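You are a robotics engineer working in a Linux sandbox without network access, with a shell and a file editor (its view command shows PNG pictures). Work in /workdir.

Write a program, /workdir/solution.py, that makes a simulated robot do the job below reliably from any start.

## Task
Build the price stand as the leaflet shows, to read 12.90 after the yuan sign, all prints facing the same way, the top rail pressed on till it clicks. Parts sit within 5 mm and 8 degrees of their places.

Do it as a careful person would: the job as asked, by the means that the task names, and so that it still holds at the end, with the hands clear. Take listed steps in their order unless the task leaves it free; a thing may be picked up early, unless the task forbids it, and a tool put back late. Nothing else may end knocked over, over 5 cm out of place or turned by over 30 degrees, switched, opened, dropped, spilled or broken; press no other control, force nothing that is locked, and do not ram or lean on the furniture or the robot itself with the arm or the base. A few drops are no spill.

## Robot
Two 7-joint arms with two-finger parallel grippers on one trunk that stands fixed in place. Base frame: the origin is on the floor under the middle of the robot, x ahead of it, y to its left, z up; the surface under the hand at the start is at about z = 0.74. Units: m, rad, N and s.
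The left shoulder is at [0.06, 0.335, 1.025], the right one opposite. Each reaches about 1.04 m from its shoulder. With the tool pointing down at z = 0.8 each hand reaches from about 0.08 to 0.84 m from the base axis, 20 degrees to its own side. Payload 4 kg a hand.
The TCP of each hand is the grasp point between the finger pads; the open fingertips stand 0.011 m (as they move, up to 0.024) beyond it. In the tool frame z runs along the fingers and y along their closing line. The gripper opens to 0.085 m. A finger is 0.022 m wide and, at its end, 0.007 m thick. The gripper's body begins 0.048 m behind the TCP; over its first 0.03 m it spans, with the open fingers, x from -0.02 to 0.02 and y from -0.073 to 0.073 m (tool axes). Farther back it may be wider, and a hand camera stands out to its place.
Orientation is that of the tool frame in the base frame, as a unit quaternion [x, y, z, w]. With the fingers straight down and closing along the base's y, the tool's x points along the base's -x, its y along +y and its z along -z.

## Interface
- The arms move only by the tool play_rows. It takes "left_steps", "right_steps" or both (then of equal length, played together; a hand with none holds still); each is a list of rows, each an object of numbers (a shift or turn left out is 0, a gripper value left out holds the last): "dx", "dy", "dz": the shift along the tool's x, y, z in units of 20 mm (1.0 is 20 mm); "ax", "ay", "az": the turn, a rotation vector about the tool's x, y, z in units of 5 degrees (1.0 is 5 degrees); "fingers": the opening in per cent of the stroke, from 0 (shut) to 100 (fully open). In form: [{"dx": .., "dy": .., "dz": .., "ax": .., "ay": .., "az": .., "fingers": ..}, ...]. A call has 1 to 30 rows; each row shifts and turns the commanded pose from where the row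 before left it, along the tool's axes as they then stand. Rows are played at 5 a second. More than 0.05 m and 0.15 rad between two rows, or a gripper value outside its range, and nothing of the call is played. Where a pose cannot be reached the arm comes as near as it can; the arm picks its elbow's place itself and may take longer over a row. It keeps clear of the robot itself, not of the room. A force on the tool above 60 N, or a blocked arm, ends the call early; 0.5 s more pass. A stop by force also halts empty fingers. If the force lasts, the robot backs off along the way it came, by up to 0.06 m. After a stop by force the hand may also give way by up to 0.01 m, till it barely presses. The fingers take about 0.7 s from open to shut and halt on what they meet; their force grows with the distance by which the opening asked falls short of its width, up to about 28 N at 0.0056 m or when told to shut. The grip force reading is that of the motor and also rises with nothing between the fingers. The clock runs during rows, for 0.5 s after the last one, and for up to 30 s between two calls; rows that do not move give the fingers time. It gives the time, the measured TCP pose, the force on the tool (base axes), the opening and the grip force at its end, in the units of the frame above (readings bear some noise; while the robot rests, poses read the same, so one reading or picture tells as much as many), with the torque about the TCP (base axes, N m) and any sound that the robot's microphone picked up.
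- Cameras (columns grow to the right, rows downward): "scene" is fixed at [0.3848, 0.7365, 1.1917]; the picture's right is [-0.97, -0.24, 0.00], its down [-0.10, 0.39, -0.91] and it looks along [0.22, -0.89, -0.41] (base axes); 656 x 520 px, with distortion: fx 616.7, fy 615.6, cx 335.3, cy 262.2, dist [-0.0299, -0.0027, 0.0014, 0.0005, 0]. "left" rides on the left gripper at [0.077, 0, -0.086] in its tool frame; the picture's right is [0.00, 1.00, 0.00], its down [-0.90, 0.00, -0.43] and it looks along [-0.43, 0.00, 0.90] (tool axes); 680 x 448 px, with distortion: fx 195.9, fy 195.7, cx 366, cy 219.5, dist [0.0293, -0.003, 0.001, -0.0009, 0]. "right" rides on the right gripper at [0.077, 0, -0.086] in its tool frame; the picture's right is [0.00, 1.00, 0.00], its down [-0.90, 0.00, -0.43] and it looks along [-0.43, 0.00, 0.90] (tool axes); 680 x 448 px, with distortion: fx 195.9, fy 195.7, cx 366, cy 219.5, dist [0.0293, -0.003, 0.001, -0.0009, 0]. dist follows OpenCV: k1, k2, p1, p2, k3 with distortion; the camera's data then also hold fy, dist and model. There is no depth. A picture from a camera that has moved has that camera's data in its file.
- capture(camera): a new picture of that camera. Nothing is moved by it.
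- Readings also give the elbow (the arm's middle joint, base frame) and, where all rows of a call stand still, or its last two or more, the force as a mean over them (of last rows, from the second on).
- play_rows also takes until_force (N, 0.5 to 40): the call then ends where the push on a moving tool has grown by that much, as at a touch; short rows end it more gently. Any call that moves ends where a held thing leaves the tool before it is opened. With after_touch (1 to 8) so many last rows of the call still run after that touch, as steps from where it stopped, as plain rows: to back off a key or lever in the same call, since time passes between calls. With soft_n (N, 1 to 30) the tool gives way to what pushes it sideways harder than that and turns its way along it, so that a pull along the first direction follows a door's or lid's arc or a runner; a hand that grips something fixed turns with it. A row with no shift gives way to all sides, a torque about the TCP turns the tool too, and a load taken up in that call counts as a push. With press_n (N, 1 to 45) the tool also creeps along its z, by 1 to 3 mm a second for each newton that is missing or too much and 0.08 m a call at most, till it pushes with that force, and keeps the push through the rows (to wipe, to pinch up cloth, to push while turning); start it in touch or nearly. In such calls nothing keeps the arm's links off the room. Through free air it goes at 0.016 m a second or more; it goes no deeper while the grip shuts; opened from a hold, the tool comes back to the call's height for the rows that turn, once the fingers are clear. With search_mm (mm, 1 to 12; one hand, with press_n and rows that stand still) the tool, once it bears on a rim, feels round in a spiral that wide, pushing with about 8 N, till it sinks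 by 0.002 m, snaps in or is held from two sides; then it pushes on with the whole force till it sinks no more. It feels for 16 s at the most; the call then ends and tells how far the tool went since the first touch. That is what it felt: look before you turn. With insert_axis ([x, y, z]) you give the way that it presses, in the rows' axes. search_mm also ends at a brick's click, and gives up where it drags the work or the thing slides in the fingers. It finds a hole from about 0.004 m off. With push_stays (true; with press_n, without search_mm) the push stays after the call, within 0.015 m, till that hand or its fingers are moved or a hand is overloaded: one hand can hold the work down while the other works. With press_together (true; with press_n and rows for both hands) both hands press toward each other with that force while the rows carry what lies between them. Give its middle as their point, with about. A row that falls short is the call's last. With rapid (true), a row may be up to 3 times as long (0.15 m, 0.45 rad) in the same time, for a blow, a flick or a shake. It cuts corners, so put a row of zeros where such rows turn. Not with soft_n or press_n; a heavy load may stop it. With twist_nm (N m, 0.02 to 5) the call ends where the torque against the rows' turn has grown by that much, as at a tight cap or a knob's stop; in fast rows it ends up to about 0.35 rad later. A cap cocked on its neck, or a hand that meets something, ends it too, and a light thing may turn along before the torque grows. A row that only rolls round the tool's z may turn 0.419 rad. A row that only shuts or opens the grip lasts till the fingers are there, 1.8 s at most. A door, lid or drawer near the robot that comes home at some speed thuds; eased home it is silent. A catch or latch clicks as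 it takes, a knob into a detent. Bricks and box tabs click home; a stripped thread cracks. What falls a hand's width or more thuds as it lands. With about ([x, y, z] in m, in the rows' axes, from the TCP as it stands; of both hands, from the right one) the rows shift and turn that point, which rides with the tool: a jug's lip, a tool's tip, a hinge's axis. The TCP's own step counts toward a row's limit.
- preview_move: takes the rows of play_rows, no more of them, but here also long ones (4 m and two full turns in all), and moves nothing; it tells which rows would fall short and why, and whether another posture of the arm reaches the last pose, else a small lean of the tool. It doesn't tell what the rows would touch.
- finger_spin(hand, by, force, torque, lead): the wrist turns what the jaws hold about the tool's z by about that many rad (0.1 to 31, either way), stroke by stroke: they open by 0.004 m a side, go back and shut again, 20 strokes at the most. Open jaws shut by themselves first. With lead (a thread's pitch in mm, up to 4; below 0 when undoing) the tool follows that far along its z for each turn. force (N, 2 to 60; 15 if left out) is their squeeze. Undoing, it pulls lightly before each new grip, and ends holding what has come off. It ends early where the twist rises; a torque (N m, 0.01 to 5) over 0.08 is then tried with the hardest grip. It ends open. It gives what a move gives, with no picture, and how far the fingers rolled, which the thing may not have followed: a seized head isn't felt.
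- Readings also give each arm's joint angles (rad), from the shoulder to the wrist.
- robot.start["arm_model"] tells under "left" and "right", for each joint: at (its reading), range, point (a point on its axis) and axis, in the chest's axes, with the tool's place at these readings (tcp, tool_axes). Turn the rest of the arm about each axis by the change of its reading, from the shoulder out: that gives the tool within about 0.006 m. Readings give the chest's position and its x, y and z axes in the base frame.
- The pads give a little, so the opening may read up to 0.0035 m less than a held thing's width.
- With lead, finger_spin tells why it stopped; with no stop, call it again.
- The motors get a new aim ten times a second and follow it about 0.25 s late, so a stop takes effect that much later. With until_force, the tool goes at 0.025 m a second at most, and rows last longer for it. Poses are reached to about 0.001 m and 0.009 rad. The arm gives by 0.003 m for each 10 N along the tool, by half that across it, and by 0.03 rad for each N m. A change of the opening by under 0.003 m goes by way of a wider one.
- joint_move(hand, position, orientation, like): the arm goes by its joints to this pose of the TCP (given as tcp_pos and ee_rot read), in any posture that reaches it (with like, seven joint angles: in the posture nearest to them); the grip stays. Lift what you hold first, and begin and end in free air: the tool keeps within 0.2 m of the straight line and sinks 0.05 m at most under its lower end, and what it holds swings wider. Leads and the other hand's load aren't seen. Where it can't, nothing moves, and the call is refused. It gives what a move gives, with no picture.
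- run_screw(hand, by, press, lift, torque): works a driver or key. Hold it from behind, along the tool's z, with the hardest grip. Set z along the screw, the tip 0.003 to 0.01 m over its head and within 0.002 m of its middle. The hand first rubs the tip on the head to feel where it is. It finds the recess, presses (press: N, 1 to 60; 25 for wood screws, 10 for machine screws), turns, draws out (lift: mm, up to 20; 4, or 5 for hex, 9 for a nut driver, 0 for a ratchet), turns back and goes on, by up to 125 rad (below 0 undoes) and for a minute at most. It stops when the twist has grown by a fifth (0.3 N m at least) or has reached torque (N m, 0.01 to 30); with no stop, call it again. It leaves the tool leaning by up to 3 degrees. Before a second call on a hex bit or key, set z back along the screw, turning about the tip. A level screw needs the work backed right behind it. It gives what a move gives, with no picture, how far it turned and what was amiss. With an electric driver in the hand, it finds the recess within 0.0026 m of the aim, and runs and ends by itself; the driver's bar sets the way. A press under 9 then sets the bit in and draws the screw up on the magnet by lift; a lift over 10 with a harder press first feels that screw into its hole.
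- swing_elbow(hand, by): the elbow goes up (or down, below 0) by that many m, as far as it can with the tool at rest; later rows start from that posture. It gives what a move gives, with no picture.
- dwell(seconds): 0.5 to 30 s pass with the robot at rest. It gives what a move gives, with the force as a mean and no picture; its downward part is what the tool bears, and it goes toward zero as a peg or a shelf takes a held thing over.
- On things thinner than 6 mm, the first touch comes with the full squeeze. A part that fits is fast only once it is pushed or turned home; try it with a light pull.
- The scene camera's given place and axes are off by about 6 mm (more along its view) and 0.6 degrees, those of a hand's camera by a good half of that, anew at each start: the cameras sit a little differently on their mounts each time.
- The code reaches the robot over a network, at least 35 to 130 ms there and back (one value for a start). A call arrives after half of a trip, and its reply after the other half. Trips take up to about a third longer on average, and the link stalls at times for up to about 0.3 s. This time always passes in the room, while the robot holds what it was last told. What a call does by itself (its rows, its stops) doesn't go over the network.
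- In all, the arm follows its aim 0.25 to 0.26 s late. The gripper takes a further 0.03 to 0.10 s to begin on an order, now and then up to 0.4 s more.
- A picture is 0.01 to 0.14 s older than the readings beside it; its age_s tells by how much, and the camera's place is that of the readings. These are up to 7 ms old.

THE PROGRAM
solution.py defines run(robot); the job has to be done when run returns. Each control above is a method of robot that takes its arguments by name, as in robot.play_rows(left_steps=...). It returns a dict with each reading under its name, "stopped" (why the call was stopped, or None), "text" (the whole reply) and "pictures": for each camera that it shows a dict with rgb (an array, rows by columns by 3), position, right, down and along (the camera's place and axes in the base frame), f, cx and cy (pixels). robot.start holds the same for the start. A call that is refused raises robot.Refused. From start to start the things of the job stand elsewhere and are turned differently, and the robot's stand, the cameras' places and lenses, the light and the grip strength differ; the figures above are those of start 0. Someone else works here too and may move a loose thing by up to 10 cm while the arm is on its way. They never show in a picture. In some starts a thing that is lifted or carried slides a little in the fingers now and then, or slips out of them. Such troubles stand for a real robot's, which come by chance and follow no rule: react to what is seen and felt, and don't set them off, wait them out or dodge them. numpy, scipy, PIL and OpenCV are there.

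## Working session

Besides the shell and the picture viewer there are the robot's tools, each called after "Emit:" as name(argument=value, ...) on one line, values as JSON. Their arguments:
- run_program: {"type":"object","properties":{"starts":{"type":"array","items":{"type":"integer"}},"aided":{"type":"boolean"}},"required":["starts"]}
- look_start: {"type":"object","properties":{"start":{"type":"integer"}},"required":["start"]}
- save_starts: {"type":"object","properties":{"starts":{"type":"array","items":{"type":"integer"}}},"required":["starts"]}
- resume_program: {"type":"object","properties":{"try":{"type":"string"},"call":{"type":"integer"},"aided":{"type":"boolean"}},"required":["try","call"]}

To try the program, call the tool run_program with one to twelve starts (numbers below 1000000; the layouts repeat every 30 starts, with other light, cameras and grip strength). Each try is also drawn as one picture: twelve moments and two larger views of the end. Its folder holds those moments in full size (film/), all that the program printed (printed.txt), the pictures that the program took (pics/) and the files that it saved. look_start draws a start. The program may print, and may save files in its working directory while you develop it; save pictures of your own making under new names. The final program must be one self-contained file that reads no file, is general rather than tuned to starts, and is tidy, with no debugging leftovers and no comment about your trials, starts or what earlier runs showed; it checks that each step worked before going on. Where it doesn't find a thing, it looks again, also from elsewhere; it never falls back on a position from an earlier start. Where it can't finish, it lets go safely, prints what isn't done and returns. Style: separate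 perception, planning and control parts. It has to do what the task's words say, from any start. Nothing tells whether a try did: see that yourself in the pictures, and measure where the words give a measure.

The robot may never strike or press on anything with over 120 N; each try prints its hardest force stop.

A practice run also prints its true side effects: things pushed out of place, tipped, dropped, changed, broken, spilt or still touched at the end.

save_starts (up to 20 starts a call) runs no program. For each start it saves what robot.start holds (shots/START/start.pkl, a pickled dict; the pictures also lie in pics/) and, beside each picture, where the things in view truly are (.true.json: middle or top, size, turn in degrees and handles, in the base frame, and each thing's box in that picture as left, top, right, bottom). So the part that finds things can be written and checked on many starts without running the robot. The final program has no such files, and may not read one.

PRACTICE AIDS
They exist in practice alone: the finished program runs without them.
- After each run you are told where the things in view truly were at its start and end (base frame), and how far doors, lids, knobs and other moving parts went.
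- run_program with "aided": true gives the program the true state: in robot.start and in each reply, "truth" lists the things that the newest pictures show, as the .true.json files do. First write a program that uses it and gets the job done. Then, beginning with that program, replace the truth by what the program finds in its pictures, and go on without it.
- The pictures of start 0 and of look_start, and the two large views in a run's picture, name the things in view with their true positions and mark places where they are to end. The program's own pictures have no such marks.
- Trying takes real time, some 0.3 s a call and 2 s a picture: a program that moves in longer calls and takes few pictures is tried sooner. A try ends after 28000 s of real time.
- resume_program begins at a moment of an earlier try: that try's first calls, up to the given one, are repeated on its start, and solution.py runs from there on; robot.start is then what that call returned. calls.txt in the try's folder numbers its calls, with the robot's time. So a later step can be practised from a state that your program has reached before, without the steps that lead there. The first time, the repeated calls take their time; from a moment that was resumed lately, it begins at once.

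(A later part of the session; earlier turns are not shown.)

```bash
cd /workdir && ls -la . src dev runs | head -120 && wc -l src/* && cat src/1_geometry.py src/2_parts.py
```

```text
.:
total 56
drwxr-xr-x  9 agent agent 4096 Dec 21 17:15 .
drwxr-xr-x 22 root  root  4096 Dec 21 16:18 ..
drwxr-xr-x  2 agent agent 4096 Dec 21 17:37 dev
-rw-r--r--  1 agent agent  887 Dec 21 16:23 dump.py
drwxr-xr-x  2 agent agent 4096 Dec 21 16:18 pics
drwxr-xr-x 38 agent agent 4096 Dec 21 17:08 runs
drwxr-xr-x 32 agent agent 4096 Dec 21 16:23 shots
-rw-r--r--  1 agent agent 8714 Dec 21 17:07 solution.py
drwxr-xr-x  2 agent agent 4096 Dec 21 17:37 src
drwxr-xr-x  3 agent agent 4096 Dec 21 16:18 start0
drwxr-xr-x  2 agent agent 4096 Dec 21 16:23 v

dev:
total 172
drwxr-xr-x 2 agent agent 4096 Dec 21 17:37 .
drwxr-xr-x 9 agent agent 4096 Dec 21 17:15 ..
-rw-r--r-- 1 agent agent  444 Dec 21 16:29 ba.py
-rwxr-xr-x 1 agent agent  235 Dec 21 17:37 build.sh
-rw-r--r-- 1 agent agent 3662 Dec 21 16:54 c0.py
-rw-r--r-- 1 agent agent 3016 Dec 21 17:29 cal120.pkl
-rw-r--r-- 1 agent agent 3016 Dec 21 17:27 cal131.pkl
-rw-r--r-- 1 agent agent 3016 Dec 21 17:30 cal132.pkl
-rw-r--r-- 1 agent agent 3016 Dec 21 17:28 cal141.pkl
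-rw-r--r-- 1 agent agent 3016 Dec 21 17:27 cal147.pkl
-rw-r--r-- 1 agent agent 1864 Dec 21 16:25 e1.py
-rw-r--r-- 1 agent agent 1777 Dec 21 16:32 e2.py
-rw-r--r-- 1 agent agent 3175 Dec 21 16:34 e3.py
-rw-r--r-- 1 agent agent 4722 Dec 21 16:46 e4.py
-rw-r--r-- 1 agent agent 1387 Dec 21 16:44 e5.py
-rw-r--r-- 1 agent agent 2167 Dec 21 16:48 e6.py
-rw-r--r-- 1 agent agent 5822 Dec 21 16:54 e7.py
-rw-r--r-- 1 agent agent 2654 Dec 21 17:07 e8.py
-rw-r--r-- 1 agent agent 4507 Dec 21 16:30 fit0.py
-rw-r--r-- 1 agent agent 5544 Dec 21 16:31 fit1.pkl
-rw-r--r-- 1 agent agent 3613 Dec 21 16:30 fit1.py
-rw-r--r-- 1 agent agent 6175 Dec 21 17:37 hooks.py
-rw-r--r-- 1 agent agent 3016 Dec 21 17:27 lib.py
-rw-r--r-- 1 agent agent 2416 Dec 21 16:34 mini.py
-rw-r--r-- 1 agent agent  776 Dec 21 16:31 o1.py
-rw-r--r-- 1 agent agent  897 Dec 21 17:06 o2.py
-rw-r--r-- 1 agent agent 1988 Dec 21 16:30 p_geom.py
-rw-r--r-- 1 agent agent  228 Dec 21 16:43 p_head.py
-rw-r--r-- 1 agent agent  182 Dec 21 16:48 r0.py
-rw-r--r-- 1 agent agent 1067 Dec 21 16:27 show.py
-rw-r--r-- 1 agent agent 1063 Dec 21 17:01 sum1.py
-rw-r--r-- 1 agent agent 1041 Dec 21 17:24 t1.py
-rw-r--r-- 1 agent agent  781 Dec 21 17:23 t2.py
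-rw-r--r-- 1 agent agent  926 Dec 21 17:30 t3.py
-rw-r--r-- 1 agent agent 1017 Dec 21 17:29 t4.py
-rw-r--r-- 1 agent agent  558 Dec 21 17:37 t5.py
-rw-r--r-- 1 agent agent  409 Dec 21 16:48 truths.py
-rw-r--r-- 1 agent agent 2021 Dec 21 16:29 vis0.py

runs:
total 152
drwxr-xr-x 38 agent agent 4096 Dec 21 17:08 .
drwxr-xr-x  9 agent agent 4096 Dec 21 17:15 ..
drwxr-xr-x  3 agent agent 4096 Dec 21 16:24 003_start10
drwxr-xr-x  4 agent agent 4096 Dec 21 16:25 004_start4
drwxr-xr-x  4 agent agent 4096 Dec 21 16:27 005_start4
drwxr-xr-x  4 agent agent 4096 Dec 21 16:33 006_start4
drwxr-xr-x  4 agent agent 4096 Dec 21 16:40 007_start4
drwxr-xr-x  4 agent agent 4096 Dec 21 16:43 008_start1
drwxr-xr-x  4 agent agent 4096 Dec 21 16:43 008_start16
drwxr-xr-x  4 agent agent 4096 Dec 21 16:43 008_start5
drwxr-xr-x  4 agent agent 4096 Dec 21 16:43 008_start7
drwxr-xr-x  4 agent agent 4096 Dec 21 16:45 009_start16
drwxr-xr-x  4 agent agent 4096 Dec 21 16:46 010_start1
drwxr-xr-x  4 agent agent 4096 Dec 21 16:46 010_start7
drwxr-xr-x  4 agent agent 4096 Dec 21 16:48 011_start1
drwxr-xr-x  4 agent agent 4096 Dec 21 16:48 011_start5
drwxr-xr-x  4 agent agent 4096 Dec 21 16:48 011_start7
drwxr-xr-x  4 agent agent 4096 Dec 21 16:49 012_start1
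drwxr-xr-x  4 agent agent 4096 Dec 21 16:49 012_start7
drwxr-xr-x  4 agent agent 4096 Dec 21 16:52 013_start31
drwxr-xr-x  4 agent agent 4096 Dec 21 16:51 013_start35
drwxr-xr-x  4 agent agent 4096 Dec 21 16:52 013_start37
drwxr-xr-x  4 agent agent 4096 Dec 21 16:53 013_start45
drwxr-xr-x  4 agent agent 4096 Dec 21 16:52 013_start48
drwxr-xr-x  4 agent agent 4096 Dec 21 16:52 013_start51
drwxr-xr-x  4 agent agent 4096 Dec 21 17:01 014_start31
drwxr-xr-x  4 agent agent 4096 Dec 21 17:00 014_start45
drwxr-xr-x  4 agent agent 4096 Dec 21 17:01 014_start65
drwxr-xr-x  4 agent agent 4096 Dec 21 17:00 014_start76
drwxr-xr-x  4 agent agent 4096 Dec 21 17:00 014_start78
drwxr-xr-x  4 agent agent 4096 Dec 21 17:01 014_start79
drwxr-xr-x  4 agent agent 4096 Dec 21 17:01 014_start84
drwxr-xr-x  4 agent agent 4096 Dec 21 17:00 014_start85
drwxr-xr-x  4 agent agent 4096 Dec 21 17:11 015_start120
drwxr-xr-x  4 agent agent 4096 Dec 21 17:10 015_start131
drwxr-xr-x  4 agent agent 4096 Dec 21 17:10 015_start132
drwxr-xr-x  4 agent agent 4096 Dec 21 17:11 015_start141
drwxr-xr-x  4 agent agent 4096 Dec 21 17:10 015_start147

src:
total 100
drwxr-xr-x 2 agent agent  4096 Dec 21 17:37 .
drwxr-xr-x 9 agent agent  4096 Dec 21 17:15 ..
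-rw-r--r-- 1 agent agent  6294 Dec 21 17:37 1_geometry.py
-rw-r--r-- 1 agent agent 10239 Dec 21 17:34 2_parts.py
-rw-r--r-- 1 agent agent 24508 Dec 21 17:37 3_perception.py
-rw-r--r-- 1 agent agent 16488 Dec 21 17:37 4_planning.py
-rw-r--r-- 1 agent agent 10175 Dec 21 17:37 5_control.py
-rw-r--r-- 1 agent agent 15542 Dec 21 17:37 6_job.py
  175 src/1_geometry.py
  288 src/2_parts.py
  508 src/3_perception.py
  349 src/4_planning.py
  230 src/5_control.py
  328 src/6_job.py
 1878 total
"""Builds the price stand: foot, name plate, pole, cassette, five tiles, top rail, star.

The file has five parts: geometry, a description of the parts and the hands, perception,
planning and control. The job itself, which ties them together, comes last.
"""

import itertools
from contextlib import suppress
from dataclasses import dataclass, replace
from functools import cached_property, lru_cache

import cv2
import numpy as np
from scipy.optimize import linear_sum_assignment
from scipy.spatial.transform import Rotation

# ======================================================================================
# Geometry
# ======================================================================================

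MM = 1e-3
EYE = np.eye(4)
X, Y, Z = np.eye(3)
inv = np.linalg.inv
norm = np.linalg.norm


def frame(rotation=np.eye(3), origin=(0, 0, 0)):
    pose = np.eye(4)
    pose[:3, :3], pose[:3, 3] = rotation, origin
    return pose


def shift(x=0.0, y=0.0, z=0.0):
    return frame(origin=(x, y, z))


def turn(axis, degrees):
    return frame(Rotation.from_euler(axis, degrees, degrees=True).as_matrix())


def twist(step):
    """The pose that a shift (3 numbers) and a rotation vector (3 more) stand for."""
    return frame(Rotation.from_rotvec(step[3:]).as_matrix(), step[:3])


def untwist(pose):
    return np.r_[pose[:3, 3], Rotation.from_matrix(pose[:3, :3]).as_rotvec()]


def about(point, pose):
    """The same motion as pose, but round a point instead of the origin."""
    return shift(*point) @ pose @ shift(*-np.asarray(point))


def carry(pose, points):
    return np.asarray(points) @ pose[:3, :3].T + pose[:3, 3]


def gap(a, b):
    """Distance (m) and angle (degrees) between two poses."""
    step = untwist(inv(a) @ b)
    return norm(step[:3]), np.degrees(norm(step[3:]))


def heading(vector):
    return np.degrees(np.arctan2(vector[1], vector[0]))


def compass(degrees):
    return np.array([np.cos(np.radians(degrees)), np.sin(np.radians(degrees)), 0.0])


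def wrap(degrees):
    return (degrees + 180) % 360 - 180


def unit(vector):
    return vector / (norm(vector, axis=-1, keepdims=True) + 1e-12)


def dot(a, b):
    return (a * b).sum(-1)


def spread(rows, count):
    """At most count of the rows, evenly picked."""
    return rows[np.linspace(0, len(rows) - 1, min(count, len(rows))).astype(int)]


def pointing_down(point, yaw, pitch=0.0):
    """A tool pose whose camera heads along yaw and whose fingers lean that way by pitch."""
    return shift(*point) @ turn("z", yaw) @ turn("y", 180 - pitch)


def prism(corners, y0, y1):
    """The 8 corners (m) of a convex quadrilateral in x and z (mm), drawn out along y."""
    return np.array([[x, y, z] for y in (y0, y1) for x, z in corners]) * MM


def box(x0, x1, y0, y1, z0, z1):
    return prism([(x0, z0), (x1, z0), (x1, z1), (x0, z1)], y0, y1)


def first_hits(planes, origin, rays):
    """For each ray and convex solid, the multiple of the ray at which it enters."""
    slope = (rays @ planes[..., :3].reshape(-1, 3).T).reshape(len(rays), -1, 6) + 1e-12
    steps = -(planes[..., :3] @ origin + planes[..., 3]) / slope
    enter = np.where(slope < 0, steps, -np.inf).max(2)
    leave = np.where(slope > 0, steps, np.inf).min(2)
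    return np.where((enter < leave) & (enter > 0), enter, np.inf)


class Body:
    """A rigid shape made of convex solids, with points along its outer edges."""

    FACES = np.array(
        [(0, 1, 2, 3), (4, 5, 6, 7), (0, 1, 5, 4), (1, 2, 6, 5), (2, 3, 7, 6), (3, 0, 4, 7)]
    )

    def __init__(self, solids, spacing=2.5 * MM):
        self.corners = np.array(solids)
        a, b, c, _ = self.corners[:, self.FACES].transpose(2, 0, 1, 3)
        normals = unit(np.cross(b - a, c - a) / MM**2)
        normals *= np.sign(dot(normals, a - self.corners.mean(1, keepdims=True)))[..., None]
        self.planes = np.concatenate([normals, -dot(normals, a)[..., None]], axis=2)
        self.low, self.high = self.corners.min((0, 1)), self.corners.max((0, 1))
        self.middle, self.radius = (self.low + self.high) / 2, norm(self.high - self.low) / 2
        self._sample_edges(normals, spacing)

    def _sample_edges(self, normals, spacing):
        """Sets points on the edges, the edges' directions and their two faces' normals."""
        rows = []
        for i, j in itertools.combinations(range(6), 2):
            shared = np.intersect1d(self.FACES[i], self.FACES[j])
            for corners, faces in zip(self.corners, normals) if len(shared) else ():
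                a, b = corners[shared]
                count = int(np.ceil(norm(b - a) / spacing))
                for share in (np.arange(count) + 0.5) / count:
                    rows.append((a + share * (b - a), unit(b - a), faces[i], faces[j]))
        points, _, one, two = np.array(rows).transpose(1, 0, 2)
        outer = np.ones(len(points), bool)
        for way in (one - two, two - one, one + two):
            outer &= self.distance(points + 0.1 * MM * way) > 0
        self.points, self.along, self.one, self.two = np.array(rows)[outer].transpose(1, 0, 2)

    def distance(self, points):
        """How far points are from the body at least; below zero inside it."""
        heights = points @ self.planes[..., :3].reshape(-1, 3).T + self.planes[..., 3].ravel()
        return heights.reshape(len(points), -1, 6).max(2).min(1)

    @cached_property
    def lattices(self):
        """For each solid, points along its edges and diagonals."""
        i, j = np.triu_indices(8, 1)
        a, b = self.corners[:, i], self.corners[:, j]
        return np.concatenate([self.corners, (2 * a + b) / 3, (a + 2 * b) / 3], axis=1)

    def planes_at(self, pose):
        return self.planes @ inv(pose)


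def clearance(a, pose_a, b, pose_b, enough=0.04):
    """The gap between two bodies, as far as it is less than enough."""
    least = enough
    for one, two, relative in ((a, b, inv(pose_b) @ pose_a), (b, a, inv(pose_a) @ pose_b)):
        if norm(carry(relative, one.middle) - two.middle) > one.radius + two.radius + enough:
            break
        points = carry(relative, one.points)
        points = points[((points > two.low - enough) & (points < two.high + enough)).all(1)]
        if len(points):
            least = min(least, two.distance(points).min())
    return least


# ======================================================================================
# The parts and the hands
#
# A part's axes: x to the reader's right, y to the back, z up; the origin is under its middle.
# ======================================================================================

TABLE = 0.74
RACK = TABLE + 6 * MM
STROKE = 85 * MM
SIDE = {"left": 1, "right": -1}
MOUNT = shift(0.077, 0, -0.086) @ turn("y", -25.47) @ turn("z", 90)


def finger_reach(opening):
    """How far the fingertips stand beyond the TCP."""
    return (11 + 13.3 * np.sqrt(max(0.0, 1 - (opening / STROKE) ** 2))) * MM


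def hand_body(opening):
    return _hand_body(round(opening / MM))


@lru_cache(None)
def _hand_body(opening):
    half, tip = opening / 2, finger_reach(opening * MM) / MM
    solids = [
        box(-38, 38, -38, 38, -140, -62),
        box(40, 100, -25, 25, -125, -70),
        box(-60, -38, -15, 15, -150, -100),
        box(-48, 80, -48, 48, -200, -140),
        box(-48, 48, -48, 48, -330, -200),
    ]
    finger = [
        (11, half, half + 7.5, tip - 12, tip),
        (11, half, half + 14, tip - 38, tip - 12),
        (20, half, half + 30, tip - 58, tip - 36),
        (20, min(half, 15), half + 45, tip - 75, tip - 50),
        (20, 15, 64 + half / 4, -100, tip - 75),
    ]
    for (x, y0, y1, z0, z1), side in itertools.product(finger, (1, -1)):
        solids.append(box(-x, x, side * y0, side * y1, z0, z1))
    return Body(solids, spacing=6 * MM)


@dataclass(frozen=True, eq=False)
class Grip:
    pose: np.ndarray  # of the tool, in the part's axes
    width: float
    cost: float


def grips(tips, toward, closing, width, lean=0, cost=0.0):
    """The two grips with the fingertips at a point of the part (mm), which differ in the
    camera's side. The fingers point toward a direction, leant round the closing axis."""
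    z = Rotation.from_rotvec(closing * np.radians(lean)).apply(toward)
    back = shift(z=-finger_reach(width * MM))
    poses = [frame(np.c_[np.cross(y, z), y, z], np.array(tips) * MM) for y in (closing, -closing)]
    return [Grip(pose @ back, width * MM, cost) for pose in poses]


def edge_grips(x, z, thickness, closing, width):
    """Grips on two edges of a flat part, from its front and from its back."""
    tips = [(way, (x, way * (thickness / 2 - 0.7), z)) for way in (1, -1)]
    return [grip for way, point in tips for grip in grips(point, way * Y, closing, width)]


class Print:
    """Pen strokes (mm) on a face, whose normal is the -y of its pose."""

    def __init__(self, face, area, strokes, pen, look, contrast):
        x0, x1, z0, z1 = area
        step = pen / 3
        grid = np.mgrid[x0:x1:step, z0:z1:step].reshape(2, -1).T
        away = np.full(len(grid), np.inf)
        for stroke in map(np.array, strokes):
            for a, b in zip(stroke, stroke[1:]):
                share = np.clip((grid - a) @ (b - a) / dot(b - a, b - a), 0, 1)
                away = np.minimum(away, norm(grid - a - share[:, None] * (b - a), axis=1))
        self.ink = contrast * np.clip(1.25 - 1.5 * away / pen, 0, 1)
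        self.points = carry(face, np.insert(grid, 1, 0, axis=1) * MM)
        self.normal, self.look = -face[:3, 1], look


def arc(x, z, wide, high, start=0, end=360):
    angles = np.radians(np.linspace(start, end, 13))
    return list(zip(x + wide * np.cos(angles), z + high * np.sin(angles)))


FIGURES = {
    "yuan": [[(-7.5, 12), (0, -1), (7.5, 12)], [(0, -1), (0, -12)]]
    + [[(-6.5, z), (6.5, z)] for z in (-2, -6.5)],
    "0": [arc(0, 0, 6.2, 11)],
    "1": [[(-6, 7), (0.5, 11), (0.5, -11)], [(-6, -11), (7, -11)]],
    "2": [arc(-4.5, 5.5, 6, 5.5, 165, -35) + [(-10.5, -11), (2.5, -11)], [(9, -11), (10, -10)]],
    "5": [[(6, 11), (-5, 11), (-5.5, 1)], arc(0, -4, 6.5, 7, 140, -160)],
    "7": [[(-6.5, 11), (6.5, 11), (0.5, -1), (-1, -12)]],
    "9": [arc(0, 4, 6.2, 7), arc(0, 0, 6.5, 11, 20, -145)],
}


def tile_prints(figure):
    """The large figure on a tile's front and the small one on its back."""
    large = FIGURES[figure]
    small = [np.array(stroke) * 0.33 for stroke in large]
    front = shift(0, -2.5 * MM, 29.5 * MM)
    back = shift(0, 2.5 * MM, 31 * MM) @ turn("z", 180)
    return (
        Print(front, (-14, 14, -15, 19), large, 4.0, "dark", 0.6),
        Print(back, (-8, 8, -8, 8), small, 2.0, "dark", 0.2),
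    )


def cassette_body():
    solids = [
        box(-12.5, 12.5, -12.5, 12.5, 0, 29),
        box(-98.3, 98.3, -6.3, 7, 29, 36.5),
        box(-98.3, 98.3, 3.3, 7, 36.5, 78.5),
        box(-108.4, -98.3, -6.3, 6.3, 29, 99),
        box(98.3, 108.4, -6.3, 6.3, 29, 99),
    ]
    for x in (-60, -20, 20, 60):
        solids.append(box(x - 5, x + 5, -6.3, -3.3, 36.5, 78.5))
        solids.append(box(x - 1.5, x + 1.5, -3.3, 3.3, 36.5, 78.5))
    return Body(solids)


def star_body():
    def rim(step, share):
        angle = step * np.pi / 14
        return share * 50 * np.cos(angle), 46 + share * 31 * np.sin(angle)

    points = [[(0, 46), rim(k - 1, 0.82), rim(k, 1), rim(k + 1, 0.82)] for k in range(0, 28, 2)]
    return Body([prism(point, -2, 2) for point in points] + [box(-15, 15, -2, 2, 0, 27)])


@dataclass(frozen=True, eq=False)
class Kind:
    body: Body
    look: str
    grips: list
    prints: tuple = ()
    twins: tuple = (EYE,)  # turns that leave the part the same
    bevel: float = 0.5 * MM
    depth: float = 0.0  # how far it goes into its seat
    push: float = 5.0  # the force that seats it


def turned_over(body):
    """A body as it is, and turned by half round each of its axes."""
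    middle = body.middle * Z
    return (EYE, *(about(middle, turn(axis, 180)) for axis in "zyx"))


FACE_UP = turn("x", -90)
POLE_BODY = Body([box(-8, 8, -8, 8, 0, 85)])

FOOT = Kind(
    body=Body(
        [
            box(-90, 90, -60, 60, 0, 18),
            box(-14, 14, -2, 26, 18, 52),
            box(-66, 66, -48.5, -35.5, 18, 26),
        ]
    ),
    look="dark",
    grips=[
        grip
        for closing, lean in itertools.product((X, Y), (0, 15, -15, 30, -30))
        for grip in grips((0, 12, 23 + abs(lean) / 6), -Z, closing, 28, lean, abs(lean) / 30)
    ],
    prints=(
        Print(
            shift(z=24 * MM) @ FACE_UP,
            (-55, 55, -54, 54),
            [[(-60, -42), (60, -42)]],
            pen=10,
            look="dark",
            contrast=0.15,
        ),
    ),
    bevel=2.7 * MM,
)
PLATE = Kind(
    body=Body([box(-60, 60, -2, 2, 0, 36)]),
    look="light",
    grips=grips((0, 0, 15), -Z, Y, 4) + edge_grips(42, 18, 4, Z, 36) + edge_grips(-42, 18, 4, Z, 36),
    prints=(Print(shift(y=-2 * MM), (-54, 54, 10, 28), [[(-47, 18), (-24, 18)]], 16, "red", 0.3),),
    depth=8 * MM,
)
POLE = Kind(
    body=POLE_BODY,
    look="light",
    grips=grips((0, 0, 50), -Z, Y, 16) + grips((0, -1, 58), -Z, X, 16, lean=45, cost=1),
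    twins=tuple(
        end @ turn("z", angle) for end in turned_over(POLE_BODY)[::2] for angle in (0, 90, 180, 270)
    ),
    depth=34 * MM,
    push=10.0,
)
CASSETTE = Kind(
    body=cassette_body(),
    look="red",
    grips=grips((0, 5.2, 46), -Z, Y, 3.7)
    + grips((0, -9, 42), -Z, X, 50, lean=15, cost=1)
    + grips((0, -8, 45), -Z, X, 50, lean=25, cost=1.5)
    + grips((0, 1.5, 52), Y, X, 50)
    + edge_grips(0, 15, 18, X, 25),
    prints=(
        Print(
            shift(y=-5 * MM),
            (-90, 90, 42, 74),
            [[(x, 36), (x, 80)] for x in (-60, -20, 20, 60)],
            pen=10,
            look="light",
            contrast=0.1,
        ),
    ),
    depth=28.5 * MM,
    push=10.0,
)
RAIL = Kind(
    body=Body([box(-112, 112, -10, 10, 0, 11.5), box(-19, 19, -5.5, 5.5, 11.5, 24)]),
    look="red",
    grips=grips((0, 0, 2), -Z, Y, 20)
    + grips((0, 1, 17), -Z, X, 38, lean=25, cost=1)
    + grips((0, 1, 20), -Z, X, 38, lean=45, cost=1.5)
    + grips((42, 9, 5.7), Y, Z, 11.5),
    twins=(EYE, turn("z", 180)),
    depth=7.5 * MM,
    push=15.0,
)
STAR = Kind(
    body=star_body(),
    look="vivid",
    grips=grips((0, 0, 44), -Z, Y, 4) + edge_grips(0, 8, 4, X, 30),
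    prints=(Print(shift(y=-2 * MM), (-30, 30, 12, 62), [[(-20, 46), (20, 46)]], 36, "red", 0.6),),
    depth=12 * MM,
)
TILE = Kind(
    body=Body([box(-18, 18, -2.5, 2.5, 0, 62)]),
    look="yellow",
    grips=grips((0, 0, 45), -Z, Y, 5) + edge_grips(0, 31, 5, X, 36),
    depth=42 * MM,
)

PRICE = ("yuan", "1", "2", "9", "0")
TILES = {f"tile {figure}": replace(TILE, prints=tile_prints(figure)) for figure in FIGURES}
KINDS = {"foot": FOOT, "name plate": PLATE, "pole": POLE, "cassette": CASSETTE}
KINDS |= {"top rail": RAIL, "star": STAR, **TILES}

# The leaflet's steps: each part, the part that takes it, and its seat in that part's axes.
SEATS = {
    "name plate": ("foot", shift(0, -42 * MM, 18 * MM)),
    "pole": ("foot", shift(0, 12 * MM, 18 * MM)),
    "cassette": ("pole", shift(z=56.5 * MM)),
    **{
        f"tile {figure}": ("cassette", shift(40 * MM * slot, 0, 36.5 * MM))
        for slot, figure in enumerate(PRICE, -2)
    },
    "top rail": ("cassette", shift(z=91.5 * MM)),
    "star": ("top rail", shift(z=12 * MM)),
}

# The holders in which parts stand on the racks, in the part's axes.
HOLDERS = {
    "name plate": Body([box(-64, 64, -6, 6, 0, 9)]),
    "pole": Body([box(-12, 12, -12, 12, 0, 26)]),
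    "star": Body([box(-19, 19, -6, 6, 0, 13)]),
    **dict.fromkeys(TILES, Body([box(-22, 22, -6.5, 6.5, 0, 13)])),
}


def bench_fixtures(cassette, tiles):
    """The racks and what else stands round them, from where the cassette and tiles stand."""
    bench = shift(*cassette[:2, 3], TABLE)
    places = np.array([carry(inv(bench), tile[:3, 3]) for tile in tiles]) / MM
    (near, right, _), (far, left, _) = places.min(0), places.max(0)
    shapes = {
        "left rack": [box(-216, 31, -114, 111, -5, 6)],
        "right rack": [box(near - 27, far + 28, right - 46, left + 33, -5, 6)],
        "peg": [box(-8, 8, -8, 8, 0, 34)],
        "neighbours": [box(-200, 400, 180, 700, -5, 6), box(-190, 400, 195, 700, 0, 100)],
        "wall": [box(-700, 500, -1000, -835, -5, 900)],
        "leaflet": [box(35 + 23 * k, 300, -560, 100, -5, 45 + 45 * k) for k in range(6)],
    }
    return {name: (Body(solids, spacing=10 * MM), bench) for name, solids in shapes.items()}
```

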